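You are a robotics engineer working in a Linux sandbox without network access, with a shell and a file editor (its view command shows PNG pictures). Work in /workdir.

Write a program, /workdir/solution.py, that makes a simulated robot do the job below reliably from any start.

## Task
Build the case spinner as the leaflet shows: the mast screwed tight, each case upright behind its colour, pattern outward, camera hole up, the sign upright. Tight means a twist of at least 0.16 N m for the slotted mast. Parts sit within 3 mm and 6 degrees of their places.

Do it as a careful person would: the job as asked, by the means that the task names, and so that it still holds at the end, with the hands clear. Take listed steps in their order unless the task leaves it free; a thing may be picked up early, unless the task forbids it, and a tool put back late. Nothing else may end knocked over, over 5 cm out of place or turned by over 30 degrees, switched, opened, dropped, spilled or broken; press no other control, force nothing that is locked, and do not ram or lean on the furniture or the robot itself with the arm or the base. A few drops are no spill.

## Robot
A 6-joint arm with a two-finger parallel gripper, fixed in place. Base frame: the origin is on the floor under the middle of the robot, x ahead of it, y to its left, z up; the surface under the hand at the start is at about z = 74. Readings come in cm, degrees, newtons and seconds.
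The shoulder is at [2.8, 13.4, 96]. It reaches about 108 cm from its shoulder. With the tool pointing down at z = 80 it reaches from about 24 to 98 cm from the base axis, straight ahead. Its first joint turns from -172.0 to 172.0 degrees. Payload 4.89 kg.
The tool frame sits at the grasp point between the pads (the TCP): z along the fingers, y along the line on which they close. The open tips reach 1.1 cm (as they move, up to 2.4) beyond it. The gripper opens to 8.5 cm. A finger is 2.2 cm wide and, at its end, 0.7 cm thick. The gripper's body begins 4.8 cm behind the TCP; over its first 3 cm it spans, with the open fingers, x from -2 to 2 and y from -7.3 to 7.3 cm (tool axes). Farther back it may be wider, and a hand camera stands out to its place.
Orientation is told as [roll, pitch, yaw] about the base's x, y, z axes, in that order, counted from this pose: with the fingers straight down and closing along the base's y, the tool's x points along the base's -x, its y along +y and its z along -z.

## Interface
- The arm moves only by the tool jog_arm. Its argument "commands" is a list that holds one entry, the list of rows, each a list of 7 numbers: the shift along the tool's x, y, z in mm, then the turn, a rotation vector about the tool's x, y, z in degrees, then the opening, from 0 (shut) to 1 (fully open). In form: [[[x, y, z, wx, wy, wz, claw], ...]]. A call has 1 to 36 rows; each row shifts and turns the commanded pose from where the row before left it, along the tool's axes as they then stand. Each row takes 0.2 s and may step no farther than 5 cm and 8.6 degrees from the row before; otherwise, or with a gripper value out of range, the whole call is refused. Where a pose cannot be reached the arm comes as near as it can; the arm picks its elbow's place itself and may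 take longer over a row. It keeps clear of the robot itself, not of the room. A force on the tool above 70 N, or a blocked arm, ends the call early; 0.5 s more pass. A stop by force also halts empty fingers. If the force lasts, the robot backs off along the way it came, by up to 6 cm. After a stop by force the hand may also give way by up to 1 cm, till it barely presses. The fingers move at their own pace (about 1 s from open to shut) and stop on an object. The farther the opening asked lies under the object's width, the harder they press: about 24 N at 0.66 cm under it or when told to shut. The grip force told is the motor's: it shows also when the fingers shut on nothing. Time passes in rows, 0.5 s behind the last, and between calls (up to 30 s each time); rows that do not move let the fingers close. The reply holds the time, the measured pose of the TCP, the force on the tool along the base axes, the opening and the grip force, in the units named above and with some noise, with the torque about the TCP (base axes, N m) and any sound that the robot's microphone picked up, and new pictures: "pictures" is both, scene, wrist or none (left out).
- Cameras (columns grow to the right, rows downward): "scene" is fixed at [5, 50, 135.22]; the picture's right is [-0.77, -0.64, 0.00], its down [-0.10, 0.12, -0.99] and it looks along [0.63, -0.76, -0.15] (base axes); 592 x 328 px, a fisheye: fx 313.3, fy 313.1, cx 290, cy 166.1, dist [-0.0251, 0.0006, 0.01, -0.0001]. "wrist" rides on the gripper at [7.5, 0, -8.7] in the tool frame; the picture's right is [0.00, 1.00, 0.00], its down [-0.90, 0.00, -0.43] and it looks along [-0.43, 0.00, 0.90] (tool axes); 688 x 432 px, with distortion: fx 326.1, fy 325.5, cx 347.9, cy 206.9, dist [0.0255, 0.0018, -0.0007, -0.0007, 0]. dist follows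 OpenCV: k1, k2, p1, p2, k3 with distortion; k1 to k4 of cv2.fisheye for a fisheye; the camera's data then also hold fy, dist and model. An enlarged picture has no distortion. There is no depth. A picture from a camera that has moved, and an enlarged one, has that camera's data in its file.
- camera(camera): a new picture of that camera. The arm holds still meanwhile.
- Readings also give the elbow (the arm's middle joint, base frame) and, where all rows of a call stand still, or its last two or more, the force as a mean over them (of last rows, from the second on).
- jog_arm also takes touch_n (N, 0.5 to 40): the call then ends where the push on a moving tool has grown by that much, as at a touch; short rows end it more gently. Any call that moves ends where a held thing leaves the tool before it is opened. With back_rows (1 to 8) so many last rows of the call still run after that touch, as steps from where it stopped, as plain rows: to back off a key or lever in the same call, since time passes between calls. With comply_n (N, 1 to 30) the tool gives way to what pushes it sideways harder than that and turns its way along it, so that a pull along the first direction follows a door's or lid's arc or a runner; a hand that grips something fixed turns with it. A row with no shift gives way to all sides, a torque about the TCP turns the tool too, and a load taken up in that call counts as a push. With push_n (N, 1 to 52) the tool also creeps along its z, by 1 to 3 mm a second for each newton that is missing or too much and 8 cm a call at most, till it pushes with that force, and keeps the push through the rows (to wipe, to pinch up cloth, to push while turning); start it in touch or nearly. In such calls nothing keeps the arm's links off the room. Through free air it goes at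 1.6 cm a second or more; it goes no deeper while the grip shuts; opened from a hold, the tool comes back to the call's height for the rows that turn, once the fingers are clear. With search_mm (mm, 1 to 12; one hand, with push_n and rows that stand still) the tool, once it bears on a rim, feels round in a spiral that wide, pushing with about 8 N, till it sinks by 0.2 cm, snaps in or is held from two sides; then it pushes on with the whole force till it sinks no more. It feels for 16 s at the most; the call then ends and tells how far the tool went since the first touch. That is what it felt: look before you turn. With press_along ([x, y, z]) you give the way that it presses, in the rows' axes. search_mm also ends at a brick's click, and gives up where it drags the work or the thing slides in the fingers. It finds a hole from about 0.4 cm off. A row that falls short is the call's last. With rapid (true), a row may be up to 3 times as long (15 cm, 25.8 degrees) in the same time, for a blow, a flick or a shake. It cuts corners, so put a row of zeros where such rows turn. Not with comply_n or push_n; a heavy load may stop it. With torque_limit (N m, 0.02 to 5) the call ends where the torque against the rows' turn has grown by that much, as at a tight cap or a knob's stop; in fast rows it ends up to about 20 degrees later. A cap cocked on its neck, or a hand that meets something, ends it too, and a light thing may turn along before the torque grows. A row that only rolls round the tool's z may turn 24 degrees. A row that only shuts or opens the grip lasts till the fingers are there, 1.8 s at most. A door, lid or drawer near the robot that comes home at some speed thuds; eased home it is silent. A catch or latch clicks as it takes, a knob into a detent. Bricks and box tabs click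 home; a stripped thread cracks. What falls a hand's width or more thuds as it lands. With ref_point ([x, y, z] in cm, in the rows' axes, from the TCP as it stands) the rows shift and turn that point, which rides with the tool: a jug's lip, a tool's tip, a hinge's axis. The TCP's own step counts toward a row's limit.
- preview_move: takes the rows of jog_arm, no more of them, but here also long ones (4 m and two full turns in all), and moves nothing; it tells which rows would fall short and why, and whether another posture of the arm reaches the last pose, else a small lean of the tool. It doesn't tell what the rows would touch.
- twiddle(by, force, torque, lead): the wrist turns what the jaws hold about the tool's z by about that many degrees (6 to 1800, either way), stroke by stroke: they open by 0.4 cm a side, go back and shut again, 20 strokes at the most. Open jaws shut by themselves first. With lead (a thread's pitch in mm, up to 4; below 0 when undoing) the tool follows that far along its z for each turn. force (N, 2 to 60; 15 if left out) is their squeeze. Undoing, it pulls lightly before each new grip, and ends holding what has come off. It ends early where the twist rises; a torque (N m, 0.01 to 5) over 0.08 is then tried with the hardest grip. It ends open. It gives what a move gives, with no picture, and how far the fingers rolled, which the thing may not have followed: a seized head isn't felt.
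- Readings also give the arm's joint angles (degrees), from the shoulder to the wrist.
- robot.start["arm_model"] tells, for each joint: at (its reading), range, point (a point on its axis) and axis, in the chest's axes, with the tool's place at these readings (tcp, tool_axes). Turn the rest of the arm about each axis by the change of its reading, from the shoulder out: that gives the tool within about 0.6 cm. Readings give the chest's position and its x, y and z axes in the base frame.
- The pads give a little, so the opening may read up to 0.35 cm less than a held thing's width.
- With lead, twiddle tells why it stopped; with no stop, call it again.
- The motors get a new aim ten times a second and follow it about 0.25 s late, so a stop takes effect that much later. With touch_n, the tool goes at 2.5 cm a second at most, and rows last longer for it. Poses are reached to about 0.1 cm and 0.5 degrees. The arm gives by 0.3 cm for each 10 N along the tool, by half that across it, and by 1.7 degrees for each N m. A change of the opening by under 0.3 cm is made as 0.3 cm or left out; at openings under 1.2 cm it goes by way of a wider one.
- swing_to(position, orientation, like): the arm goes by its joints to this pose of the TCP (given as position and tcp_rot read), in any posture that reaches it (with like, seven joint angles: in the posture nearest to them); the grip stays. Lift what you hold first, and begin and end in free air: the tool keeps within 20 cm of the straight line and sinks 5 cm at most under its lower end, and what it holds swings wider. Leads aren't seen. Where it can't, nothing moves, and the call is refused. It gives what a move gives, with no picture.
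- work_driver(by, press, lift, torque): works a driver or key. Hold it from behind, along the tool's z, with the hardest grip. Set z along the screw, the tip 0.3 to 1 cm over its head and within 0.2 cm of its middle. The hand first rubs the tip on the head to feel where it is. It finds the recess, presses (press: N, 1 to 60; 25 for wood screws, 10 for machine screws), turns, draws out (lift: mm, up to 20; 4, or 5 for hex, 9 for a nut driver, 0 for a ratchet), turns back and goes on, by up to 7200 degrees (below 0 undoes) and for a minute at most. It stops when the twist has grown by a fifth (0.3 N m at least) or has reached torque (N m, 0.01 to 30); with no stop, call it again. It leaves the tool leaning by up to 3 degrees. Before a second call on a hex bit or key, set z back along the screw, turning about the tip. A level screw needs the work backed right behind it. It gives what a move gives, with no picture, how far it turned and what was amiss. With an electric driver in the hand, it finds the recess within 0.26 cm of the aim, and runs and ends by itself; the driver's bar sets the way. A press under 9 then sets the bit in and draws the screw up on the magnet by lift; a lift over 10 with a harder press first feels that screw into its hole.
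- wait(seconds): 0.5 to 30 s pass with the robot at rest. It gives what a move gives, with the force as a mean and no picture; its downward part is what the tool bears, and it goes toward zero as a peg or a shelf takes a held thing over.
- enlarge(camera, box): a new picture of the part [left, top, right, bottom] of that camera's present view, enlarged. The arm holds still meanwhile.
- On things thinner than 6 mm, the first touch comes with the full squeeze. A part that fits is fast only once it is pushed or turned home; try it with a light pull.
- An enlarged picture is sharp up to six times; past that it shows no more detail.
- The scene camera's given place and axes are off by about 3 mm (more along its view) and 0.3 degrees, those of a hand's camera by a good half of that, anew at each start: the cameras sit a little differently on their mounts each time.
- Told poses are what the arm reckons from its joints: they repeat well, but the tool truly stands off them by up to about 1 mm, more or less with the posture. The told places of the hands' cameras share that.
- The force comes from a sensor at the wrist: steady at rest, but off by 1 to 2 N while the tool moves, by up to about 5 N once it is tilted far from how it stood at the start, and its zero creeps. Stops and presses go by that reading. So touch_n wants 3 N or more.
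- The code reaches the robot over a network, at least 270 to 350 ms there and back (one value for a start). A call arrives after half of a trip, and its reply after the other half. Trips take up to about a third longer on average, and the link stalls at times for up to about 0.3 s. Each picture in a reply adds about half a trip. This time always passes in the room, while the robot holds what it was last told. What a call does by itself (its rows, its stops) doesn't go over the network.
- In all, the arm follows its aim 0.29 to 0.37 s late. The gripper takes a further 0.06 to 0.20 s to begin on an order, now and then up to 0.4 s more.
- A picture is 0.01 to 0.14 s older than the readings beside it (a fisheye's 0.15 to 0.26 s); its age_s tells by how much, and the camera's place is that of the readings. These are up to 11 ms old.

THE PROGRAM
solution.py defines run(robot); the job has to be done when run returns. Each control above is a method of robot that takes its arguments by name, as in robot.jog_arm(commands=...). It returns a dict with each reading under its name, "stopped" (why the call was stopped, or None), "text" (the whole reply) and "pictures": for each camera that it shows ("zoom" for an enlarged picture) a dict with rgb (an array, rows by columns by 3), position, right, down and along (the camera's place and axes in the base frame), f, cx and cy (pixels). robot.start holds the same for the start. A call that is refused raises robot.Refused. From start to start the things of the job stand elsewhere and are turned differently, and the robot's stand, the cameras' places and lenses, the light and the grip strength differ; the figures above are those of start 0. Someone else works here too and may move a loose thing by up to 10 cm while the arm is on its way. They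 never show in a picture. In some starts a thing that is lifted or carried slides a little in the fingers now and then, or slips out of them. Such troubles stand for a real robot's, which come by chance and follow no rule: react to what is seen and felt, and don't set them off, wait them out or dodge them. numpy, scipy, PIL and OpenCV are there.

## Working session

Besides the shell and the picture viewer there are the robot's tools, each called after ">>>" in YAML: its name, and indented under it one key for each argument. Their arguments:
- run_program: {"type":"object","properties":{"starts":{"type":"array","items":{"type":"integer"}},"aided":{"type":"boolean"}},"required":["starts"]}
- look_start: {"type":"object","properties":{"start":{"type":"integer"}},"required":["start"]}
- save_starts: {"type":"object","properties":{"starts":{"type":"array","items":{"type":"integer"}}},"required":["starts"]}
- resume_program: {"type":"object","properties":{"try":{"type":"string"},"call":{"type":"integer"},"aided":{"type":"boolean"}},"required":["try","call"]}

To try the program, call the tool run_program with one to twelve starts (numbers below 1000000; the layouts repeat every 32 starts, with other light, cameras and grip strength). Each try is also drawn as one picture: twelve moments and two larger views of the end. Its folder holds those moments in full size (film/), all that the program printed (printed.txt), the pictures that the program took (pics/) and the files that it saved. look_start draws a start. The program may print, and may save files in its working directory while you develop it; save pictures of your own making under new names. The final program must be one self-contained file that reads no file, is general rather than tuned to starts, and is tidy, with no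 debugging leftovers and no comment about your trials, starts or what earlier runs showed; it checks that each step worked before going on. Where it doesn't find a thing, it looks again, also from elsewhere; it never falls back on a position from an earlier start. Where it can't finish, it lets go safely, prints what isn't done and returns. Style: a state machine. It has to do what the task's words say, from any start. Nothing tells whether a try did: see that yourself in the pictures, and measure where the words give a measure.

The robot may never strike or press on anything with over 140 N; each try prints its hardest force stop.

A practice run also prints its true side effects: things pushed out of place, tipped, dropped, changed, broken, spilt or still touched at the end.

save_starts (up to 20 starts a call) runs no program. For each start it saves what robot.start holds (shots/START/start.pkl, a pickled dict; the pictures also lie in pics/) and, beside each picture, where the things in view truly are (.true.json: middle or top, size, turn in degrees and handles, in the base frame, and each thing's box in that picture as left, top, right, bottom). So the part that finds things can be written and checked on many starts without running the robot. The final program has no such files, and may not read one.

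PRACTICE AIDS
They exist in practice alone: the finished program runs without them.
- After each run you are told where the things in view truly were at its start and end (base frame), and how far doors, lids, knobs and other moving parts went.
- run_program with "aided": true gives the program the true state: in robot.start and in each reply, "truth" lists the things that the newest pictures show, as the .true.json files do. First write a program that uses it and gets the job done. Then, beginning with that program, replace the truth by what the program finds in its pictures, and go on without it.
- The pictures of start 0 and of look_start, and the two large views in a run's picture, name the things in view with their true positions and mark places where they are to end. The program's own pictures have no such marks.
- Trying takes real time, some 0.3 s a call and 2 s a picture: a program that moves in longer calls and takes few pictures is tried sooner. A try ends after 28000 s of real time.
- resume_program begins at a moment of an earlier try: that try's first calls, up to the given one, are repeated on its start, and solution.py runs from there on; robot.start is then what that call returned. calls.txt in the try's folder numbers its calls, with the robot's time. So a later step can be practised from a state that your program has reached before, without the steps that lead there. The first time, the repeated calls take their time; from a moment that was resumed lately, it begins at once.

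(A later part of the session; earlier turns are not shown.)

```bash
cd /workdir && cat src/60_plan.py
```

```text
# --------------------------------------------------------------------------
# Planning
# --------------------------------------------------------------------------

X_AXIS, Y_AXIS = np.eye(3)[:2]
PAD_HALF = 1.1
APPROACH, LIFT, RETREAT = 10.0, 5.0, 6.0
SAG = 2.3       # how far a part may slide down in the fingers unseen
AMPLE = 2.6


class Grasp:
    """A way to hold a part: the tool's pose in the part's frame, and the opening on it and on the way to it."""

    def __init__(self, tip, way, closing, width, room, cost, can_build=True):
        self.tool = pose(np.array([np.cross(closing, way), closing, way]).T, tip - way * tip_reach(width))
        self.width, self.opening, self.cost, self.can_build = width, width + room, cost, can_build
        self.clings = width >= FULL_OPENING     # such a part stays in the open hand unless a rack strips it off


def slanted(lean, down=-UP):
    """The fingers' direction, leant from one that points down at the part toward the part's x axis."""
    return down * math.cos(math.radians(lean)) + X_AXIS * math.sin(math.radians(lean))


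def corner_drop(lean):
    """How far a leaning finger's corner lies under the middle of its tip."""
    return PAD_HALF * abs(math.sin(math.radians(lean)))


def round_grasps(width, height):
    return [Grasp(height * UP, -UP, turn(z=yaw)[:3, 1], width, room, 0.0)
            for yaw in range(0, 360, 15) for room in (2.4, 1.3)]


def lying_grasps(down, width, depths, offsets=(0.5, 2.0), rooms=(2.0, 1.2), frame=np.eye(4), leans=(0, 20, 35, 45, 55)):
    """Grasps along a frame's z axis on a part that lies on a face; they lean along its x axis, so that it can be stood up."""
    grasps = []
    for lean, x, side, depth, room, end in itertools.product(leans, offsets, (-1, 1), depths, rooms, (-1, 1)):
        tip = np.array([-end * x, 0, width / 2]) + down * (depth - corner_drop(lean))
        grasps.append(Grasp(tip, slanted(end * lean, down), side * UP, width, room, 1.0 - depth, can_build=False))
        grasps[-1].tool = frame @ grasps[-1].tool
    return grasps


def mast_grasps():
    grasps = round_grasps(3.2, MAST_HEIGHT - 3.3)
    for lean, height, side in itertools.product((35, 45, 55, 75, 90, 105, 120), (3.7, 5, 6.5, 8, 9.5, 11), (-1, 1)):
        tip = np.array([1.05 - corner_drop(90 - lean), 0, height])
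        grasps.append(Grasp(tip, slanted(lean), side * Y_AXIS, 1.6, 2.0, 0.1 * abs(height - 8), can_build=False))
    return grasps


def holder_grasps():
    grasps = []
    for x, lean, side in itertools.product((0, -2, 2, -2.7, 2.7, -3.3, 3.3), range(-60, 61, 15), (-1, 1)):
        cost = 0.05 * abs(x) + (0.4 if x * side > 0 else 0.0)
        for room in (2.0, 1.2):
            if abs(lean) <= 30:
                tip = np.array([x, 0.795, HOLDER_FRONT + 0.35 + corner_drop(lean)])
                grasps.append(Grasp(tip, slanted(lean), side * Y_AXIS, 0.3, room, cost))
            if abs(x) < 3 or abs(lean) <= 15:
                tip = np.array([x, 0, 0.7 + corner_drop(lean)])
                grasps.append(Grasp(tip, slanted(lean), side * Y_AXIS, 1.89, room, cost + 0.3))
    return grasps + lying_grasps(Y_AXIS, HOLDER_FRONT, (0.45, 0.0)) + lying_grasps(-Y_AXIS, HOLDER_HEIGHT, (0.65, 0.0))


def case_grasps():
    """A hollow case sits firmly by a top corner, with the camera outside that.

    Lying hollow up it is taken by a side wall; lying pattern up it just fits into the open hand, and more
    loosely so by its rounded shoulders.
    """
    grasps = [Grasp(np.array([3.25 * side, 0, CASE_HEIGHT - 1.1]) + depth * slanted(lean), slanted(lean), -side * Y_AXIS,
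                    1.14, room, 1.7 - depth)
              for side in (-1, 1) for lean in range(-40, 41, 10) for depth in (1.7, 1.2) for room in (2.0, 1.3)]
    left, right = (shift(x, 0, CASE_HEIGHT / 2) @ turn(y=90) for x in (-CASE_HALF, CASE_HALF - CASE_WALL))
    grasps += [grasp for wall in (left, right) for grasp in lying_grasps(-Y_AXIS, CASE_WALL, (0.2,), (-0.3,), frame=wall)]
    grasps += lying_grasps(Y_AXIS, 2 * CASE_HALF - 0.1, (-0.33,), (0, 1), (0.8,), left @ shift(z=0.05), (0,))
    return grasps + lying_grasps(Y_AXIS, 2 * CASE_HALF, (0.25,), (-0.8, -2.5), (0.8,), left, (35, 45, 55))


def sign_grasps():
    grasps = [Grasp(np.array([x, 0, SIGN_HEIGHT - 3.4 + corner_drop(lean)]), slanted(lean), side * Y_AXIS, 0.4, room, 0.15 * abs(x))
              for x in (0, -2, 2, -3.5, 3.5) for lean in range(-45, 46, 15) for side in (-1, 1) for room in (2.0, 1.2)]
    return grasps + [grasp for down in (Y_AXIS, -Y_AXIS) for grasp in lying_grasps(down, SIGN_HEIGHT, (0.11,), (-0.8, 1.5))]


GRASPS = {RING: round_grasps(4.8, 0.2), COLLAR: round_grasps(3.0, 0.2), DISC: round_grasps(3.4, 0.7),
          MAST: mast_grasps(), HOLDER: holder_grasps(), SIGN: sign_grasps(), **{case: case_grasps() for case in CASES.values()}}
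CASE_SHELL = Kind('shell', [box((-CASE_HALF, CASE_HALF), (-0.58, -0.38), (0, CASE_HEIGHT)),
                            *(box((-CASE_HALF, CASE_HALF), (-0.58, 0.58), (z, z + CASE_WALL)) for z in (0, CASE_HEIGHT - CASE_WALL)),
                            *(box((x, x + CASE_WALL), (-0.58, 0.58), (0, CASE_HEIGHT)) for x in (-CASE_HALF, CASE_HALF - CASE_WALL))])
LEAFLET = Kind('leaflet', [box((0, 15), (-27, 27), (0, 34))])
SHELF = Kind('shelf', [box((0, 30), (-80, 80), (0, 30))])


def way_off(tools):
    """The way in which the open hand leaves a part: up, or backward if it leans far."""
    return np.where(tools[..., 2:3, 2] > -0.84, -tools[..., :3, 2], UP)


def set_down_rise(thing):
    return 3.5 if thing.kind.rack else 2.0


class Plan:
    """How a thing is held, where it goes, and from how far above it is lowered there."""

    def __init__(self, thing, grasp, goal, rise, cost):
        self.thing, self.goal, self.rise, self.cost = thing, goal, rise, cost
        self.chosen, self.grasp = grasp, copy.copy(grasp)   # the second follows how the thing truly sits in the hand
        self.can_regrip = thing.kind.rack is not None and grasp.can_build


class Planner:
    """Finds grasps, places to set things down, places to look from, and ways that touch nothing."""

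    def __init__(self, world, kinematics):
        self.world, self.kinematics = world, kinematics
        self.random = np.random.default_rng(1)
        self.failures = collections.Counter()   # of grasps

    def obstacles(self, spared=None):
        """The things, and the room behind and above the mat that the leaflet and the shelf may take up."""
        things = [thing for thing in self.world.things if thing is not spared]
        for mat in self.world.every(MAT):
            things += [Thing(LEAFLET, shift(*mat.pose[:3, 3]) @ shift(19.3) @ turn(y=35)), Thing(SHELF, shift(*mat.pose[:3, 3]) @ shift(18, 0, 64))]
        return things

    def balls(self, tools, width, load=None):
        """The hand, the arm's near end and the points of a load, slid or not, as balls for each pose of the tool."""
        balls = hand_balls(round(width, 1))
        if load is not None:
            balls = np.vstack([balls, np.c_[load, np.zeros(len(load))], np.c_[load, np.zeros(len(load))]])
        centres = balls[:, :3] @ tools[:, :3, :3].transpose(0, 2, 1) + tools[:, None, :3, 3]
        if load is not None:
            centres[:, -len(load):, 2] -= SAG
        arm = self.kinematics.solve(tools)[2]
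        return np.concatenate([centres, arm], 1), np.r_[balls[:, 3], np.full(arm.shape[1], ARM_RADIUS)]

    def clearances(self, tools, width, obstacles, load=None):
        """For the table and each obstacle, and for each pose of the tool: the gap, up to an ample one."""
        centres, radii = self.balls(np.array(tools), width, load)
        gaps = np.full((1 + len(obstacles), len(tools)), AMPLE)
        gaps[0] = np.minimum(AMPLE, (centres[..., 2] - radii).min(1) - TABLE_TOP)
        by_axis = np.ascontiguousarray(centres.transpose(2, 0, 1))
        lows, highs = by_axis - radii - AMPLE, by_axis + radii + AMPLE
        low, high = lows.min((1, 2)), highs.max((1, 2))
        for row, thing in zip(gaps[1:], obstacles):
            middle, extent = thing.middle, np.abs(thing.pose[:3, :3]) @ thing.kind.half
            if (low < middle + extent).all() and (high > middle - extent).all():
                tool, ball = np.nonzero(((lows < (middle + extent)[:, None, None]) & (highs > (middle - extent)[:, None, None])).all(0))
                if len(tool):
                    np.minimum.at(row, tool, thing.distance(centres[tool, ball]) - radii[ball])
        return gaps

    def tightness(self, grasp, where, thing, way_out):
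        """A cost for how near the hand comes to things, holding a part at a pose and leaving it open; infinite for a touch."""
        tool, others = where @ grasp.tool, self.obstacles(thing)
        shut = self.clearances([shift(z=rise) @ tool for rise in (0, 2, LIFT)], grasp.width, others).min(1)
        if shut.min() < 0.08:
            return math.inf
        leaving = [shift(*way_out * distance) @ tool for distance in (0, 1.2, 2.5, 4, 6, 8, APPROACH)]
        itself = Thing(CASE_SHELL if thing.kind.rack is CASE_RACK else thing.kind, where)
        opened = self.clearances(leaving, grasp.opening, others + [itself]).min(1)
        gaps = np.minimum(np.r_[shut, AMPLE], opened)
        return math.inf if gaps.min() < 0.08 else 3 * np.square(np.maximum(0.9 - gaps, 0)).sum()

    def strain(self, tools, offsets):
        """A cost for each pose that grows with lean and near the end of the reach; infinite if it or a pose off it is beyond."""
        reserve, last, _ = self.kinematics.solve(tools)
        for offset in offsets:
            beside = tools.copy()
            beside[:, :3, 3] += offset
            reserve = np.minimum(reserve, self.kinematics.solve(beside)[0])
        lean = np.degrees(np.arccos(np.clip(-tools[:, 2, 2], -1, 1)))
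        cost = 0.015 * lean + 0.25 * np.maximum(4 - reserve, 0) + 0.003 * np.abs(last)
        return np.where((reserve < 0) | (lean > 63) | (np.abs(tools[:, 2, 1]) > 0.35), math.inf, cost)

    def strain_at_goal(self, tools, rise):
        return self.strain(tools, [(rise + SAG) * UP, RETREAT * way_off(tools)])

    def plans(self, thing, goals, rise, is_building=True):
        """The best way to take a thing to each of some poses, coming down from a rise above it; the cheapest first.

        The costs of tightness at both ends are slow to find, so they are added only as a way comes up in the queue.
        """
        grasps = [grasp for grasp in GRASPS[thing.kind]
                  if (grasp.can_build or not is_building) and not (grasp.clings and thing.is_on_edge)]
        holds, start = np.array([grasp.tool for grasp in grasps]), thing.as_taken
        picks = start @ holds
        costs = self.strain(picks, [LIFT * UP, -APPROACH * picks[:, :3, 2]])
        costs += [grasp.cost + 0.5 * self.failures[grasp] for grasp in grasps]
        costs = costs + np.reshape([self.strain_at_goal(goal @ holds, rise) for goal in goals], (-1, len(costs)))
        costs[np.ix_([not Thing(thing.kind, goal).is_on_edge for goal in goals], [grasp.clings for grasp in grasps])] = math.inf
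        at_pick = functools.cache(lambda h: self.tightness(grasps[h], start, thing, -picks[h, :3, 2]))
        queue = sorted((cost, 0, g, h) for (g, h), cost in np.ndenumerate(costs) if cost < math.inf)
        tried, served = 0, set()
        while queue:
            cost, known, g, h = heapq.heappop(queue)
            if g in served:
                continue
            if known == 2:
                served.add(g)
                yield Plan(thing, grasps[h], goals[g], rise, cost)
            elif known == 0 or tried < 400:
                cost += self.tightness(grasps[h], goals[g], thing, way_off(goals[g] @ holds[h])) if known else at_pick(h)
                tried += known
                if cost < math.inf:
                    heapq.heappush(queue, (cost, known + 1, g, h))

    def open_places(self, thing, attitude):
        """Poses with an attitude on the most open parts of the mat."""
        mat, chosen = self.world.the(MAT), []
        spots = carry(mat.pose, np.mgrid[-10:8.1:2, -34:34.1:2, 1:2].reshape(3, -1).T * (1, 1, MAT_THICKNESS))
        room = np.min([other.distance(spots + height * UP) for other in self.obstacles(thing) if other is not mat
                       for height in (0.5, 3)], axis=0)
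        radius = np.linalg.norm(carry(attitude, thing.kind.corners)[:, :2], axis=1).max()
        costs = 0.3 * np.maximum(13 - room, 0) + 0.01 * np.linalg.norm(spots - thing.middle, axis=1)
        for i in np.argsort(costs + 0.04 * np.maximum(mat.middle[0] - 4 - spots[:, 0], 0)):
            if len(chosen) < 5 and room[i] > radius + 0.9 and all(math.dist(spots[i], spots[j]) > 5 for j in chosen):
                chosen.append(i)
        return [shift(*spots[i]) @ turn(z=yaw) @ attitude for i in chosen for yaw in range(0, 360, 30)]

    def free_places(self, thing, rests):
        """Poses in which a thing can be left: on the open mat or, for a flat part on edge, in the empty racks."""
        racks = [rack.pose for rack in self.world.every(thing.kind.rack)
                 if all(other.distance(carry(rack.pose, 2 * UP)) > 1.5 for other in self.obstacles(thing) if other.kind in NEEDED)]
        places = []
        for attitude in (thing.kind.rests[rest] for rest in rests):
            if Thing(thing.kind, attitude).is_on_edge:
                places += [rack @ turn(z=yaw) @ attitude for rack in racks for yaw in (0, 180)]
            else:
                places += self.open_places(thing, attitude)
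        return places

    def in_the_way(self, part, seat):
        """The other loose things that lie in a part's seat, or just over or under it."""
        column = np.vstack([carry(shift(z=rise) @ seat, part.kind.body) for rise in (-1.5, 0, 3)])
        return [thing for kind in NEEDED if kind is not FOOT for thing in self.world.loose(kind)
                if thing is not part and thing.distance(column).min() < 0.6]

    def ways_aside(self, thing, rests):
        return self.plans(thing, self.free_places(thing, rests), set_down_rise(thing), False)

    def detour(self, thing, goals, rise):
        """A plan that sets a thing down, upright if it can, where it can be taken on to its goal or to a better rest."""
        onward = [(goals, rise, True)]
        for endings in ('upright', 'end', ('lying', 'back', 'front')):
            places = self.free_places(thing, [rest for rest in thing.kind.rests if rest.endswith(endings)])
            for plan in self.plans(thing, places, set_down_rise(thing), False):
                before, thing.pose = thing.pose, plan.goal
                can_go_on = any(any(self.plans(thing, *way)) for way in onward)
                thing.pose = before
                if can_go_on:
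                    return plan
            onward.append((places, set_down_rise(thing), False))
        return None

    def cost_at(self, thing, grasp, goal, rise):
        """The cost of putting a thing that is held to a goal."""
        tool = goal @ grasp.tool
        if grasp.clings and not Thing(thing.kind, goal).is_on_edge:
            return math.inf
        return self.strain_at_goal(tool[None], rise)[0] + self.tightness(grasp, goal, thing, way_off(tool))

    def way_down(self, plan, places, shunned=None):
        """A plan that sets the thing that is held down on one of some places, upright if that is not a rest to be shunned."""
        thing, rise = plan.thing, set_down_rise(plan.thing)
        dislikes = [10 if rest == shunned else 5 * (rest != 'upright') for rest in (Thing(thing.kind, goal).rest for goal in places)]
        for grasp in (plan.grasp, plan.chosen):
            costs = np.add([self.cost_at(thing, grasp, goal, rise) for goal in places], dislikes)
            if (costs < math.inf).any():
                other = Plan(thing, plan.chosen, places[costs.argmin()], rise, costs.min())
                other.grasp = copy.copy(grasp)
                return other
        raise Trouble(f'there is no place to set the {thing.kind.name} down')

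    def viewpoint(self, target, yaw, tilt, distance, camera):
        """A pose in reach and in free air from which the camera sees a point about as asked, or None."""
        options = itertools.product((0, -25, 25, -50, 50, -80, 80, 180), (1, 0.6, 1.3, 0.2), (0, 5, -4, 11))
        for swing, share, farther in sorted(options, key=lambda o: abs(o[0]) / 25 + 3 * abs(o[1] - 1) + abs(o[2]) / 6):
            tool = turn(z=yaw + swing) @ turn(y=12 - tilt * share) @ pose(POINTING_DOWN)
            sight = (turn(z=yaw + swing) @ turn(y=-tilt * share))[:3, :3] @ -UP
            tool = shift(*(target - (distance + farther) * sight - carry(tool, camera.mount[:3, 3]))) @ tool
            if self.kinematics.reserve(tool) > 1.5 and self.clearances([tool], FULL_OPENING, self.obstacles()).min() > 2.5:
                return tool
        return None

    def is_open(self, a, b, width, obstacles, load):
        """Tells whether the straight way from a to b is in reach and no tighter than it has to be; least, if it is plumb."""
        tools = np.array([a] + self.kinematics.between(a, b, 2.0, 8.0))
        reserve = self.kinematics.solve(tools)[0]
        if reserve.min() < min(0.0, reserve[0] - 0.1):
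            return False
        gaps = self.clearances(tools, width, obstacles, load)
        if np.abs(a - b)[:2].max() < 1e-3:
            return bool((gaps.min(1) > np.minimum(0.3, gaps[:, 0] - 0.1)).all())
        return bool((gaps[:, 1:].min(1) > np.clip(gaps[:, [0, -1]].min(1) - 0.15, 0.5, 1.5)).all())

    def route(self, start, goal, width, held=None, grasp=None):
        """Waypoints that lead up from a pose, across above the loose things, and down to another pose."""
        obstacles, load = self.obstacles(held), None if held is None else carry(inverse(grasp.tool), held.kind.body)
        is_open = functools.partial(self.is_open, width=width, obstacles=obstacles, load=load)
        depth = max(tool[2, 3] - (centres[0, :, 2] - radii).min()
                    for tool in (start, goal) for centres, radii in [self.balls(tool[None], width, load)])
        is_short = math.dist(start[:2, 3], goal[:2, 3]) < 4 and gap(start, goal)[1] < 15
        lowest = max(start[2, 3], goal[2, 3]) if is_short else TABLE_TOP + (7 if held else 9) + depth
        for rise in range(0, 24, 3):
            first, last = (shift(z=max(0.0, lowest + rise - tool[2, 3])) @ tool for tool in (start, goal))
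            if is_open(first, last) and is_open(start, first) and is_open(goal, last):
                return [first, last, goal]
        way = self.way_round(start, goal, is_open, lambda tool: self.clearances([tool], width, obstacles, load).min() > 1.2)
        waypoints, here = [], 0
        while here < len(way) - 1:
            here = next(there for there in range(len(way) - 1, here, -1) if there == here + 1 or is_open(way[here], way[there]))
            waypoints.append(way[here])
        return waypoints

    def way_round(self, start, goal, is_open, is_roomy):
        """Grows ways from both ends, first straight up and then by steps at random, until two of them can be joined."""
        trees = [[[end]] + [[end, above] for above in (shift(z=rise) @ end for rise in (1.5, 3, 6, 9)) if is_open(end, above)]
                 for end in (start, goal)]
        for attempt in range(2000):
            ways, others = trees[attempt % 2], trees[1 - attempt % 2]
            way = ways[self.random.integers(len(ways))]
            step = self.random.normal((-1, 0, 1, 0, 0, 0), (4, 4, 3, 8, 8, 25)) * self.random.uniform(0.4, 1.6)
            attitude = self.kinematics.attitude(way[-1]) + step[3:]
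            tool = tool_pose(way[-1][:3, 3] + step[:3], attitude[2], attitude[:2])
            if self.kinematics.reserve(tool) > 0.5 and is_roomy(tool) and is_open(way[-1], tool):
                ways.append(way + [tool])
                for other in (min(others, key=lambda other: np.dot(gap(other[-1], tool), (1, 0.15))), others[-1]):
                    if is_open(tool, other[-1]):
                        joined = ways[-1] + other[::-1]
                        return joined[::-1] if attempt % 2 else joined
        raise Trouble('no free way was found')
```

```bash
cd /workdir && cat src/20_parts.py src/30_hand.py
```

```text
# --------------------------------------------------------------------------
# The parts. Each has its origin under its middle and z up as it is built in.
# --------------------------------------------------------------------------

TABLE_TOP = 74.0
MAT_THICKNESS = 0.8
COLOURS = ('blue', 'pink', 'orange', 'green')   # round the disc, counter-clockwise from its x axis
FOOT_TOP, SHOULDER, STUD_TOP = 1.2, 5.7, 7.1
RING_HEIGHT, DISC_PLATE, DISC_HEIGHT = 0.9, 0.4, 2.6
PEG_CIRCLE, PEG_HEIGHT = 5.8, 0.95
HOLDER_FLOOR, HOLDER_FRONT, HOLDER_HEIGHT = 0.9, 3.3, 6.0
CASE_HALF, CASE_HEIGHT, CASE_WALL = 4.25, 14.9, 0.2
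MAST_HEIGHT, MAST_HEAD, SLOT_DEPTH = 15.8, 2.8, 1.7
THREAD_PITCH, THREAD_LENGTH = 1.25, 0.5
SIGN_HEIGHT = 6.0
CAMERA_HOLE = np.mgrid[0.9:1.6:4j, -0.5:-0.5:1j, 12.5:12.9:3j].reshape(3, -1).T   # the half that lies off a case's middle
SIGN_BAND = np.mgrid[-5:5:25j, 0:0:1j, 5.2:5.6:2j].reshape(3, -1).T                 # the pattern along the sign's top
BOX_RESTS = {'upright': np.eye(4), 'on its back': turn(x=-90), 'on its front': turn(x=90),
             'on its left end': turn(y=-90), 'on its right end': turn(y=90)}


class Kind:
    """The shape of a sort of part, the turn about z that leaves it as it was, and the ways it can rest.

    A flat part also has a rack to stand in, and a mark: points that lack its paint and so tell which way round it is.
    """

    def __init__(self, name, solids, period=360, rests=None, rack=None, mark=None, lying_looks=None):
        self.name, self.solids, self.period, self.rack, self.mark = name, solids, period, rack, mark
        self.lying_looks = lying_looks or solids
        self.corners = np.vstack([solid.points for solid in solids])
        self.centre = (self.corners.max(0) + self.corners.min(0)) / 2
        self.half = self.corners.max(0) - self.centre
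        self.radius = np.linalg.norm(self.corners - self.centre, axis=1).max()
        self.body = np.unique(np.vstack([s.lattice(max(0.6, s.radius / 8)) for s in solids if s.is_hard]), axis=0)
        self.rests = {name: self.grounded(attitude) for name, attitude in (rests or {'upright': np.eye(4)}).items()}

    def looks(self, where):
        """The solids that the camera sees at a pose."""
        return self.solids if abs(where[2, 2]) > 0.7 else self.lying_looks

    def grounded(self, attitude):
        """The pose with this attitude that has the middle over the origin and the lowest point at z = 0."""
        middle = carry(attitude, self.centre)
        return shift(-middle[0], -middle[1], -carry(attitude, self.corners)[:, 2].min()) @ attitude


def disc_solids():
    solids = [lathe([(9.49, 0), (9.49, DISC_PLATE - 0.03)], sides=24),
              lathe([(9.51, DISC_PLATE - 0.03), (9.51, DISC_PLATE - 0.01)], 'white', sides=72, is_hard=False),
              lathe([(1.7, DISC_PLATE), (1.7, DISC_HEIGHT)], sides=16)]
    arc = np.linspace(-1, 1, 17) * math.acos(7.1 / 9.12)
    field = [(9.12 * math.cos(a), 9.12 * math.sin(a), z) for a in arc for z in (DISC_PLATE - 0.01, DISC_PLATE)]
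    peg = box((-0.3, 0.3), (-0.3, 0.3), (DISC_PLATE, DISC_PLATE + PEG_HEIGHT)).points
    for side, colour in enumerate(COLOURS):
        solids.append(Solid(carry(turn(z=90 * side), field), colour, is_hard=False))
        solids += [Solid(carry(turn(z=90 * side) @ shift(PEG_CIRCLE, y), peg)) for y in (-3, 3)]
    return solids


def holder_solids():
    """The tall wall is on the +y side."""
    wall = [(x, y, z) for x in (-4.65, 4.65)
            for y, z in ((0.945, 0), (0.945, HOLDER_HEIGHT), (0.8, HOLDER_HEIGHT), (0.645, HOLDER_HEIGHT - 0.3), (0.645, 0))]
    return [box((-4.65, 4.65), (-0.945, 0.945), (0, HOLDER_FRONT), 'purple'), Solid(wall, 'purple')]


def case_solids(colour):
    """The pattern faces -y and the hollow side +y; the side walls are cut away below the top corners."""
    arc = np.radians([0, 22.5, 45, 67.5, 90])

    def slab(layers, top_end, bottom_end):
        points = []
        for side, (y, inset) in itertools.product((-1, 1), layers):
            x = side * (CASE_HALF - 1.1 + (1.1 - inset) * np.cos(arc))
            rise = (1.1 - inset) * np.sin(arc)
            top = zip(x, CASE_HEIGHT - 1.1 + rise) if top_end is None else [(x[0], top_end[side > 0])]
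            bottom = zip(x, 1.1 - rise) if bottom_end is None else [(x[0], bottom_end[side > 0])]
            points += [(a, y, z) for a, z in (*top, *bottom)]
        return Solid(points, colour)

    back = [(-0.58, 0.45), (-0.5, 0.2), (-0.35, 0.06), (-0.15, 0.0)]
    full = back + [(0.4, 0.0), (0.58, 0.08)]
    return [slab(back, None, None), slab(full, None, (12.4, 11.9)), slab(full, (10.4, 8.9), None)]


def mast_solids():
    """The slot runs along x."""
    neck = MAST_HEIGHT - MAST_HEAD
    return [lathe([(1.6, neck), (1.6, MAST_HEIGHT)], 'black'), lathe([(0.8, 2.4), (0.8, neck)], 'metal', sides=24),
            lathe([(1.1, 0), (1.1, 1.8), (0.8, 2.4)], 'metal', sides=24)]


def mast_gleam():
    """Of a lying mast's polished shaft only the strip that does not mirror the mat stands out."""
    return [mast_solids()[0], lathe([(0.62, 1.8), (0.62, MAST_HEIGHT - MAST_HEAD)], 'gleam', sides=16),
            lathe([(0.85, 0), (0.85, 1.8)], 'gleam', sides=16)]


MAT = Kind('mat', [box((-15.5, 15.5), (-40, 40), (MAT_THICKNESS - 0.05, MAT_THICKNESS), 'mat'),
                   box((-12, 12), (-36, 36), (0, 0.1))], 180)
FOOT = Kind('foot', [lathe([(7.6, 0), (7.6, FOOT_TOP - 0.25), (7.52, FOOT_TOP - 0.08), (7.35, FOOT_TOP)], 'black', sides=72),
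                     lathe([(0.8, FOOT_TOP), (0.8, SHOULDER - 0.15), (0.65, SHOULDER)], sides=16),
                     lathe([(0.4, SHOULDER), (0.4, STUD_TOP)], sides=12)], 0)
RING = Kind('ring', [lathe([(2.4, 0), (2.4, RING_HEIGHT)], 'yellow')], 0)
COLLAR = Kind('collar', [lathe([(1.5, 0), (1.5, RING_HEIGHT)], 'black')], 0)
DISC = Kind('disc', disc_solids())
MAST = Kind('mast', mast_solids(), 0, {'upright': np.eye(4), 'lying': turn(y=87.8)}, lying_looks=mast_gleam())
HOLDER = Kind('holder', holder_solids(), 360, BOX_RESTS)
MAST_PEG = Kind('peg', [lathe([(0.33, 0), (0.33, 1.0)], 'wood', sides=16)], 0)
CASE_RACK = Kind('rack', [box((-4.1, 4.1), y, (0, 2.4)) for y in ((-1.5, -0.7), (0.7, 1.5))])
SIGN_RACK = Kind('rack', [box((-4.1, 4.1), y, (0, 1.4)) for y in ((-1.0, -0.3), (0.3, 1.0))])
CASES = {colour: Kind(colour + ' case', case_solids(colour), 360, BOX_RESTS, CASE_RACK, CAMERA_HOLE) for colour in COLOURS}
SIGN = Kind('sign', [box((-5.49, 5.49), (-0.19, 0.19), (0, SIGN_HEIGHT - 0.02), 'paper'),
                     box((-5.5, 5.5), (-0.2, 0.2), (SIGN_HEIGHT - 0.02, SIGN_HEIGHT), 'white', is_hard=False)],
            180, BOX_RESTS, SIGN_RACK, SIGN_BAND)
NEEDED = {FOOT: 1, DISC: 1, **{case: 1 for case in CASES.values()}, HOLDER: 4, MAST: 1, SIGN: 1, RING: 1, COLLAR: 1}


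class Thing:
    """A thing in the room, at the pose where it was last seen."""

    def __init__(self, kind, where):
        self.kind, self.pose = kind, where
        self.base = None        # what it is built in on
        self.is_lost = False    # it is no longer where it was last seen

    @property
    def middle(self):
        return carry(self.pose, self.kind.centre)

    def distance(self, points):
        local = carry(inverse(self.pose), points)
        return np.min([solid.distance(local) for solid in self.kind.solids if solid.is_hard], axis=0)

    @property
    def rest(self):
        """The name of the way of resting that is nearest to its attitude."""
        if self.kind is MAST:
            return 'upright' if self.pose[2, 2] > 0.7 else 'lying'
        return max(self.kind.rests, key=lambda name: self.kind.rests[name][2, :3] @ self.pose[2, :3])

    @property
    def is_on_edge(self):
        """Whether it is a flat part that stands as it would in a rack."""
        return self.kind.rack is not None and abs(self.pose[2, 1]) < 0.7

    @property
    def footing(self):
        """The frame that has its origin under the thing's middle, and z up as it rests."""
        return self.pose @ inverse(self.kind.rests[self.rest])

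    @property
    def as_taken(self):
        """The pose that the fingers go by: a flat part that leans in its rack counts as hanging plumb under its top."""
        if not self.is_on_edge or self.footing[2, 2] < 0.975 or carry(self.pose, self.kind.corners)[:, 2].min() > TABLE_TOP + 1.3:
            return self.pose
        return self.levelled(carry(self.footing, 1.7 * carry(self.kind.rests[self.rest], self.kind.centre))).pose

    def flips(self):
        """The thing as it is, and turned over about each of its axes, unless that stands it on its head."""
        middle = shift(*self.kind.centre)
        poses = [self.pose @ middle @ flip @ inverse(middle) for flip in (turn(), turn(z=180), turn(x=180), turn(y=180))]
        return [Thing(self.kind, where) for i, where in enumerate(poses) if i == 0 or where[2, 2] > -0.5]

    def levelled(self, pivot):
        """The same thing, tilted about a point to lie exactly as its way of resting has it."""
        if self.kind is MAST and self.rest == 'lying':
            axis = self.pose[:3, 2]
            now, meant = axis, carry(turn(z=heading(axis)), MAST.rests['lying'][:3, 2])
        else:
            now, meant = self.pose[:3, :3] @ self.kind.rests[self.rest][2, :3], UP
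        tilt = turn(*unit(np.cross(now, meant)) * angle_between(now, meant))
        return Thing(self.kind, shift(*pivot) @ tilt @ shift(*-pivot) @ self.pose)


# --------------------------------------------------------------------------
# The hand and the arm
# --------------------------------------------------------------------------

FULL_OPENING = 8.5
POINTING_DOWN = np.diag([-1.0, 1.0, -1.0])
WRIST_RANGE = 165.0
ARM_RADIUS = 6.7


def tip_reach(width):
    """How far the finger tips stand beyond the TCP at an opening."""
    return math.sqrt(5.715 ** 2 - (width / 2 - 0.49) ** 2) - 3.2


def hand_links(width):
    """The links of both fingers as (one end, other end, radius, half width); the ends are (y, z) in the tool frame."""
    face, tip = width / 2, tip_reach(width)
    swing = math.asin(3.76 / 5.715) - math.asin((face - 0.49) / 5.715) - 0.12
    knuckle = (3.06 + 3.45 * math.cos(swing), -8.34 + 3.45 * math.sin(swing))
    inner, outer = (face + 0.78, tip - 4.49), (face + 2.57, tip - 5.0)
    links = [((face + 0.35, tip - 0.35), (face + 0.35, tip - 3.5), 0.35, 1.1),
             ((face + 0.9, tip - 1.0), (face + 0.9, tip - 4.0), 0.42, 0.85),
             (inner, outer, 0.6, 1.4), (outer, knuckle, 0.65, 1.35),
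             (knuckle, (3.06, -8.34), 0.65, 0.7), (inner, (1.27, -7.7), 0.65, 1.85)]
    return [((side * a[0], a[1]), (side * b[0], b[1]), radius, half) for side in (-1, 1) for a, b, radius, half in links]


@functools.lru_cache(maxsize=256)
def hand_balls(width):
    """Balls (x, y, z, radius) in the tool frame that fill the fingers, the hand's body, the camera and the wrist."""
    balls = []
    for a, b, radius, half in hand_links(width):
        spine = np.linspace(a, b, math.ceil(math.dist(a, b) / radius / 1.3) + 1)
        across = np.linspace(radius - half, half - radius, math.ceil(2 * (half - radius) / radius / 1.3) + 1)
        balls += [(x, y, z, radius) for y, z in spine for x in across]
    balls += [(0, y, -6.4, 1.6) for y in (-1.2, 0, 1.2)] + [(0, y, -8.4, 1.7) for y in (-2.6, -0.9, 0.9, 2.6)]
    balls += [(2.6 * math.cos(a), 2.6 * math.sin(a), -11.4, 1.25) for a in np.arange(12) * math.pi / 6]
    balls += [(0, 0, z, 3.9) for z in (-14, -16, -18, -21)] + [(0, 0, -25, 5.5)]
    balls += [(8.3, 0, -10, 2.0), (6, 0, -11.4, 0.8), (4.6, 0, -12, 0.8)]
    balls += [(-4.4, y, z, 1.3) for y in (-0.6, 0.6) for z in (-9.4, -11.2)]
    return np.array(balls)


def tool_pose(position, yaw, lean=(0.0, 0.0)):
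    """The tool at a yaw, then leant from straight down by a level rotation vector."""
    return shift(*position) @ turn(*lean) @ turn(z=yaw) @ pose(POINTING_DOWN)


class Kinematics:
    """The arm's joints for poses of the tool, in the posture with the elbow up and the wrist down."""

    def __init__(self, start):
        model = start['arm_model']
        points = np.array(model['point']) + start['chest position']
        tcp = np.array(model['tcp']) + start['chest position']
        across = np.array(model['axis'][1])
        shoulder, elbow, wrist = (p - across * ((p - points[0]) @ across) for p in points[[1, 3, 4]])
        bend, roll = np.array(model['axis'][5]), np.array(model['axis'][6])
        self.origin = shoulder
        self.upper, self.fore = math.dist(shoulder, elbow), math.dist(elbow, wrist)
        self.link = abs((points[6] - points[4]) @ bend)
        self.hand = abs((tcp - points[5]) @ roll)
        self.offset = (tcp - roll * self.hand - shoulder) @ across

    def solve(self, tools):
        """For each pose: its reserve of reach, the last joint's angle, and points along the wrist and the forearm."""
        x_axis, z_axis = tools[:, :3, 0], tools[:, :3, 2]
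        centre = tools[:, :3, 3] - self.hand * z_axis - self.origin
        flat = np.maximum(np.hypot(centre[:, 0], centre[:, 1]), self.offset + 1e-6)
        first = np.arctan2(centre[:, 1], centre[:, 0]) - np.arcsin(self.offset / flat)
        out = np.stack([np.cos(first), np.sin(first), 0 * first], -1)
        across = np.cross(UP, out)
        sideways = (z_axis * across).sum(1)
        link = np.cross(unit(z_axis - across * sideways[:, None]), across)
        wrist = centre - self.offset * across - self.link * link
        span = np.linalg.norm(wrist, axis=1)
        last = np.degrees(np.arctan2(-(x_axis * np.cross(z_axis, link)).sum(1), -(x_axis * link).sum(1)))
        reserve = np.minimum.reduce([self.upper + self.fore - 0.7 - span, span - 22.0, flat - 24.0,
                                     40 * (0.94 - np.abs(sideways)), 20 * ((link * out).sum(1) - 0.1),
                                     WRIST_RANGE - np.abs(last)])
        along = np.minimum(self.fore, (self.fore ** 2 - self.upper ** 2 + span ** 2) / (2 * span))[:, None]
        to_elbow = unit(np.sqrt(np.abs(self.fore ** 2 - along ** 2)) * np.cross(unit(wrist), across) - along * unit(wrist))
        points = [y * across for y in (-2, 3, 8, self.offset)] + [self.offset * across + link * self.link / 2]
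        points += [to_elbow * distance for distance in (5, 10, 15, 20, 25)]
        return reserve, last, np.stack(points, 1) + (wrist + self.origin)[:, None]

    def reserve(self, tool):
        return self.solve(tool[None])[0][0]

    def attitude(self, tool):
        """The tool's lean, and its yaw unwrapped so that the last joint stays in its range."""
        z_axis = tool[:3, 2]
        lean = unit(np.cross(-UP, z_axis)) * angle_between(-UP, z_axis)
        yaw = heading(-(turn(*-lean) @ tool)[:3, 0])
        expected = heading(tool[:3, 3] - self.hand * z_axis - self.origin) - 12 - self.solve(tool[None])[1][0]
        return np.array([lean[0], lean[1], expected + wrap(yaw - expected)])

    def between(self, a, b, stride, swing):
        """Poses on the straight way from a to b, without a, at most a stride and a swing apart; it starts and ends gently."""
        first, last = self.attitude(a), self.attitude(b)
        count = math.ceil(max(math.dist(a[:3, 3], b[:3, 3]) / stride, np.linalg.norm(last - first) / swing))
        steps = [0.35, *[1.0] * max(0, count - 1), 0.5, 0.15] if count > 1 else [1.0]
        poses = []
        for share in np.cumsum(steps) / sum(steps):
            attitude = first + share * (last - first)
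            poses.append(tool_pose(a[:3, 3] + share * (b[:3, 3] - a[:3, 3]), attitude[2], attitude[:2]))
        return poses


class Arm:
    """Moves the tool to poses in the base frame, and keeps the last readings."""

    def __init__(self, robot):
        self.robot = robot
        self.reading = robot.start
        self.kinematics = Kinematics(robot.start)
        self.offset = np.zeros(3)
        self.aim = self.tool
        self.opening = FULL_OPENING

    @property
    def told(self):
        axes = Rotation.from_euler('xyz', self.reading['tcp_rot'], degrees=True).as_matrix()
        return pose(axes @ POINTING_DOWN, self.reading['position'])

    @property
    def tool(self):
        return shift(*self.offset) @ self.told

    @property
    def width(self):
        return self.reading['width']

    @property
    def force(self):
        return np.array(self.reading['wrist_force'])

    def agree_with(self, tool):
        """Counts further moves from where the camera's data put the tool."""
        self.offset = (tool - self.told)[:3, 3]
        self.aim = pose(self.aim[:3, :3], tool[:3, 3])

    def call(self, control, **arguments):
        """Runs a control that moves the tool by itself, and gives its reply's text."""
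        self.reading = getattr(self.robot, control)(**arguments)
        self.aim = self.tool
        return self.reading['text']

    def run(self, poses, **options):
        """Goes through poses that lie a row apart; tells why it was stopped, if it was."""
        for first in range(0, len(poses), 36):
            batch, rows, begin = poses[first:first + 36], [], self.aim
            for before, after in zip([begin] + batch, batch):
                step = inverse(before) @ after
                rows.append([*map(float, 10 * step[:3, 3]), *map(float, rotation_vector(step[:3, :3])),
                             self.opening / FULL_OPENING])
            self.reading = self.robot.jog_arm(commands=[rows], pictures='none', **options)
            self.aim, text = batch[-1], self.reading['text']
            if "row's line" in text:
                way = unit(self.aim[:3, 3] - begin[:3, 3])
                self.aim = shift(*way * ((self.tool - self.aim)[:3, 3] @ way)) @ self.aim
            distance, angle = gap(self.aim, self.tool)
            is_free = np.linalg.norm(self.force) < 5
            if 'the measured one' in text or distance > 1.5 or (is_free and (distance > 0.45 or angle > 1.2)):
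                self.aim = self.tool
            if self.reading['stopped'] or 'stopped in row' in text or 'out of reach' in text:
                return self.reading['stopped'] or text
        return None

    def move(self, *waypoints, stride=4.0, swing=8.0, **options):
        poses, last = [], self.aim
        for waypoint in waypoints:
            if max(gap(last, waypoint)) > 1e-3:
                poses += self.kinematics.between(last, waypoint, stride, swing) + [waypoint]
            last = waypoint
        return self.run(poses[:-1], **options)

    def feel(self, *waypoints, force, stride=0.4):
        """Goes through poses, but no farther than a touch; tells whether it was stopped."""
        return self.move(*waypoints, stride=stride, swing=2.0, touch_n=force) is not None

    def press_down(self, force, search):
        """Feels round for a hole, at most so many mm off, and pushes what is held down into it."""
        row = [0.0] * 6 + [self.opening / FULL_OPENING]
        self.call('jog_arm', commands=[[row] * 3], pictures='none', push_n=force, search_mm=search,
                  press_along=(-self.aim[2, :3]).tolist())

    def set_opening(self, width):
        if min(width, FULL_OPENING) != self.opening:
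            self.opening = min(width, FULL_OPENING)
            self.run([self.aim])
```

```bash
cd /workdir && cat src/50_world.py
```

```text
# --------------------------------------------------------------------------
# What is known of the table
# --------------------------------------------------------------------------

# How far a pose may be off, in shift and turn:
GUESSED = (1.5, 1.5, 0.6, 5.0, 5.0, 15.0)
LEVEL = (1.0, 1.0, 0.02, 0.1, 0.1, 10.0)        # standing flat on what is under it
IN_A_RACK = (1.0, 1.0, 0.02, 4.0, 0.1, 10.0)    # along its own axes
PROPPED = (0.4, 0.3, 0.02, 2.0, 0.1, 1.0)       # on edge between the fingers, along its own axes
SEATED = (0.3, 0.3, 0.5, 3.0, 3.0, 3.0)
BUILT_IN = (0.15, 0.15, 0.02, 0.2, 0.2, 1.5)
ON_THE_POST = (0.3, 0.3, 0.02, 0.1, 0.1, 10.0)
AT_HAND = (0.3, 0.3, 0.03, 0.2, 0.2, 1.5)       # just seen from near by
GRIPPED = (0.15, 0.06, 0.04, 1.5, 0.5, 1.0)     # along the tool's axes
SLID = (0.8, 0.06, 0.8, 1.0, 8.0, 1.0)
WELL_SEEN = 0.5


class World:
    """The things that were found, and the means to find them."""

    def __init__(self, things=()):
        self.things = list(things)

    def every(self, kind):
        return [thing for thing in self.things if thing.kind is kind and not thing.is_lost]

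    def the(self, kind):
        if not self.every(kind):
            raise Trouble(f'the {kind.name} is not in sight')
        return self.every(kind)[0]

    def loose(self, kind):
        return [thing for thing in self.every(kind) if thing.base is None]

    def missing(self):
        return [kind for kind, count in NEEDED.items() if len(self.every(kind)) < count]

    def move(self, thing, where):
        """Gives a thing a new pose; what is built in on it goes along."""
        for rider in self.things:
            if rider.base is thing:
                self.move(rider, where @ inverse(thing.pose) @ rider.pose)
        thing.pose = where

    def floor(self, x, y, below=math.inf):
        """The height of what a thing would rest on, of the flat things that begin below some height."""
        height = np.full(np.shape(x), TABLE_TOP)
        for kind, top in ((MAT, MAT_THICKNESS), (FOOT, FOOT_TOP), (DISC, DISC_PLATE)):
            for thing in [thing for thing in self.every(kind) if thing.pose[2, 3] < below]:
                local = carry(inverse(thing.pose), np.stack([x, y, 0 * x + thing.pose[2, 3]], -1))
                local[..., 2] = kind.solids[0].centre[2]
                height = np.where(kind.solids[0].distance(local) < 0, np.maximum(height, thing.pose[2, 3] + top), height)
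        return height

    def grounded(self, thing, spared):
        """The same thing as it would lie flat on what is under it."""
        flat = thing.levelled(thing.middle)
        lowest = carry(flat.pose, flat.kind.corners)[:, 2].min()
        under = World([other for other in self.things if other is not spared])
        return Thing(thing.kind, shift(z=under.floor(*flat.middle[:2], lowest + 0.6) - lowest) @ flat.pose)

    def rack_for(self, thing):
        """The rack that an upright case or sign must be standing in, unless that is known already."""
        place, racks = carry(thing.pose, UP) - UP, self.every(thing.kind.rack)
        if (thing.kind.rack is None or thing.rest != 'upright' or place[2] > TABLE_TOP + 2
                or len(racks) == sum(kind.rack is thing.kind.rack for kind in NEEDED)
                or any(math.dist(rack.pose[:3, 3], place) < 4 for rack in racks)):
            return []
        return [Thing(thing.kind.rack, shift(*place) @ turn(z=heading(thing.pose[:3, 0])))]

    def fit(self, thing, views, spread, spared=None, **options):
        others = [other for other in self.things if not other.is_lost and other is not spared and other.kind is not MAT]
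        return Fit(thing, views, others + self.rack_for(thing), spread, **options)

    def follow(self, thing, views, spread, **options):
        """Brings a thing's pose up to date; tells whether the views show it near where it was."""
        fit = self.fit(thing, views, spread, **options)
        if fit.support >= WELL_SEEN:
            self.move(thing, fit.pose)
        return fit.support >= WELL_SEEN

    def follow_along(self, thing, view, span):
        """Finds a flat part that stands on edge up to a span along its own line; tells whether it is seen."""
        fits = [self.fit(Thing(thing.kind, thing.pose @ shift(x)), [view], PROPPED, thing, frame=thing.pose, reaches=(0.8, 0.4, 0.2, 0.1))
                for x in np.arange(-span, span + 0.1, 0.5)]
        best = max(fits, key=lambda fit: fit.support + fit.all_round)
        thing.pose = thing.pose @ shift((inverse(thing.pose) @ best.pose)[0, 3])
        return best.support > WELL_SEEN - 0.1

    def follow_spinner(self, views):
        """Brings the foot, with all that is built on it, and the disc's turn up to date; tells whether they are still there."""
        foot = self.the(FOOT)
        top = next((disc for disc in self.every(DISC) if disc.base), foot)
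        holders = [Solid(carry(inverse(top.pose) @ holder.pose, solid.points), solid.paint)
                   for holder in self.every(HOLDER) if holder.base for solid in HOLDER.solids]
        whole = Kind('spinner', top.kind.solids + holders, top.kind.period)
        fit = self.fit(Thing(whole, top.pose), views, ON_THE_POST, top, reaches=(0.8, 0.4, 0.2, 0.12))
        if fit.support < WELL_SEEN + 0.15:
            hull = Hull(views, top.middle - 14, top.middle + 14, lambda x, y: 0 * x + top.pose[2, 3], [])
            fits = [self.fit(Thing(whole, guess), views, ON_THE_POST, top) for guess in hull.guesses(top.kind, 'upright', 2)]
            fit = max([fit] + [other for other in fits if other.support > fit.support + 0.1], key=lambda fit: fit.support)
        if fit.support >= WELL_SEEN:
            self.move(foot, shift(*(fit.pose - top.pose)[:2, 3]) @ foot.pose)
            self.move(top, top.pose @ turn(z=heading((inverse(top.pose) @ fit.pose)[:3, 0])))
        return not fit.is_refuted

    def settle(self, thing, views, spared=None, **options):
        """Fits a guess to views; one that all but rests flat on what is under it is taken to do so."""
        spared = spared or thing
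        fit = self.fit(thing, views, GUESSED, spared, **options)
        flat = self.grounded(fit.thing, spared)
        distance, angle = math.dist(flat.middle, fit.thing.middle), gap(flat.pose, fit.pose)[1]
        if angle > 25 or distance > (2.2 if flat.is_on_edge else 1.2) or (flat.is_on_edge and flat.footing[2, 3] > TABLE_TOP + 1):
            return fit
        if flat.is_on_edge:
            level = self.fit(flat, views, IN_A_RACK, spared, frame=flat.footing, reaches=(1.2, 0.8, 0.4, 0.2))
        else:
            level = self.fit(flat, views, LEVEL, spared, reaches=(0.8, 0.4, 0.2))
        leeway = 0.25 if thing.kind is MAST or (distance < 0.35 and angle < 4) else 0.13
        return level if level.support > fit.support - leeway else fit

    def recognise(self, thing, views):
        """Fits a thing anew; a holder looks much the same when it is turned over, so it is tried each way round."""
        guesses = thing.flips() if thing.kind is HOLDER else [thing]
        return max((self.settle(guess, views, thing) for guess in guesses), key=lambda fit: fit.support)

    def is_taken(self, thing):
        """Tells whether another part is known to be in this one's place."""
        body = carry(thing.pose, thing.kind.body)
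        return any((other.distance(body) < 0.05).mean() > (0.12 if other.kind is thing.kind else 0.45)
                   for kind in NEEDED for other in self.every(kind) if math.dist(other.middle, thing.middle) < 20)

    def search(self, kind, views, low, high, least=WELL_SEEN):
        """Adds the things of a kind that are missing and that the views show over an area."""
        wanted = NEEDED.get(kind, 1) - len(self.every(kind))
        screens = [thing for thing in self.things if thing.kind not in (MAT, FOOT, DISC) and not thing.is_lost]
        hull = Hull(views, low, high, self.floor, screens)
        fits = []
        for rest in kind.rests:
            guesses = hull.guesses(kind, rest, 3 + (3 if rest == 'upright' else 1) * wanted)
            fits += [self.settle(Thing(kind, guess), views, reaches=(1.5, 0.8, 0.4, 0.2)) for guess in guesses]
            if wanted == 1 and any(fit.support > 0.8 and not self.is_taken(fit.thing) for fit in fits):
                break
        for _ in range(wanted):
            fits = [fit for fit in fits if fit.support > least - 0.15 and not self.is_taken(fit.thing)]
            fits = [self.settle(fit.thing, views, reaches=(0.5, 0.2)) for fit in fits]
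            best = max(fits, key=lambda fit: fit.support, default=None)
            if best is None or best.support < least:
                break
            fits.remove(best)
            self.add(self.right_way_round(best.thing, views) if kind.rack else self.recognise(best.thing, views).thing)

    def right_way_round(self, part, views):
        """Of the poses of a flat part that have the same outline, the one with its mark where that is seen."""
        def cover(thing):
            pixels = [(view, view.project(carry(thing.pose, thing.kind.mark))) for view in views]
            paints = [sample(view.paint(thing.kind.solids[0].paint), at[None])[0][view.shows(at)] for view, at in pixels]
            return np.hstack([1.0, *paints]).mean()

        return self.settle(min(part.flips(), key=cover), views, reaches=(0.5, 0.2)).thing

    def add(self, thing):
        lost = [other for other in self.things if other.kind is thing.kind and other.is_lost]
        if lost:
            self.things.remove(min(lost, key=lambda other: math.dist(other.middle, thing.middle)))
        self.things += [thing] + self.rack_for(thing)

    def search_table(self, kinds, views, least=WELL_SEEN):
        """Searches the mat and the table round it; twice, since a part that is found explains what it hides."""
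        middle = self.the(MAT).middle[:2]
        for kind in kinds * 2:
            if kind in self.missing():
                self.search(kind, views, middle - (27, 56), middle + (19.5, 56), least)

    def find_peg(self, views):
        """Adds the peg that the mast stands on or has fallen from."""
        for mast in self.every(MAST):
            if mast.rest == 'upright':
                self.things.append(Thing(MAST_PEG, mast.pose))
            else:
                self.search(MAST_PEG, views, mast.middle[:2] - 9, mast.middle[:2] + 9)

    def is_gone(self, thing, views):
        """Tells whether views should show a thing plainly and do not."""
        views = [view for view in views if math.dist(thing.middle, view.eye[:3, 3]) < 50
                 and view.shows(view.project(carry(thing.pose, thing.kind.corners))).mean() > 0.8]
        return self.fit(thing, views, SEATED, reaches=(0.5, 0.25)).is_refuted

    def check_loose_things(self, views):
        for thing in [thing for kind in NEEDED if kind is not FOOT for thing in self.loose(kind)]:
            thing.is_lost = self.is_gone(thing, views)
```

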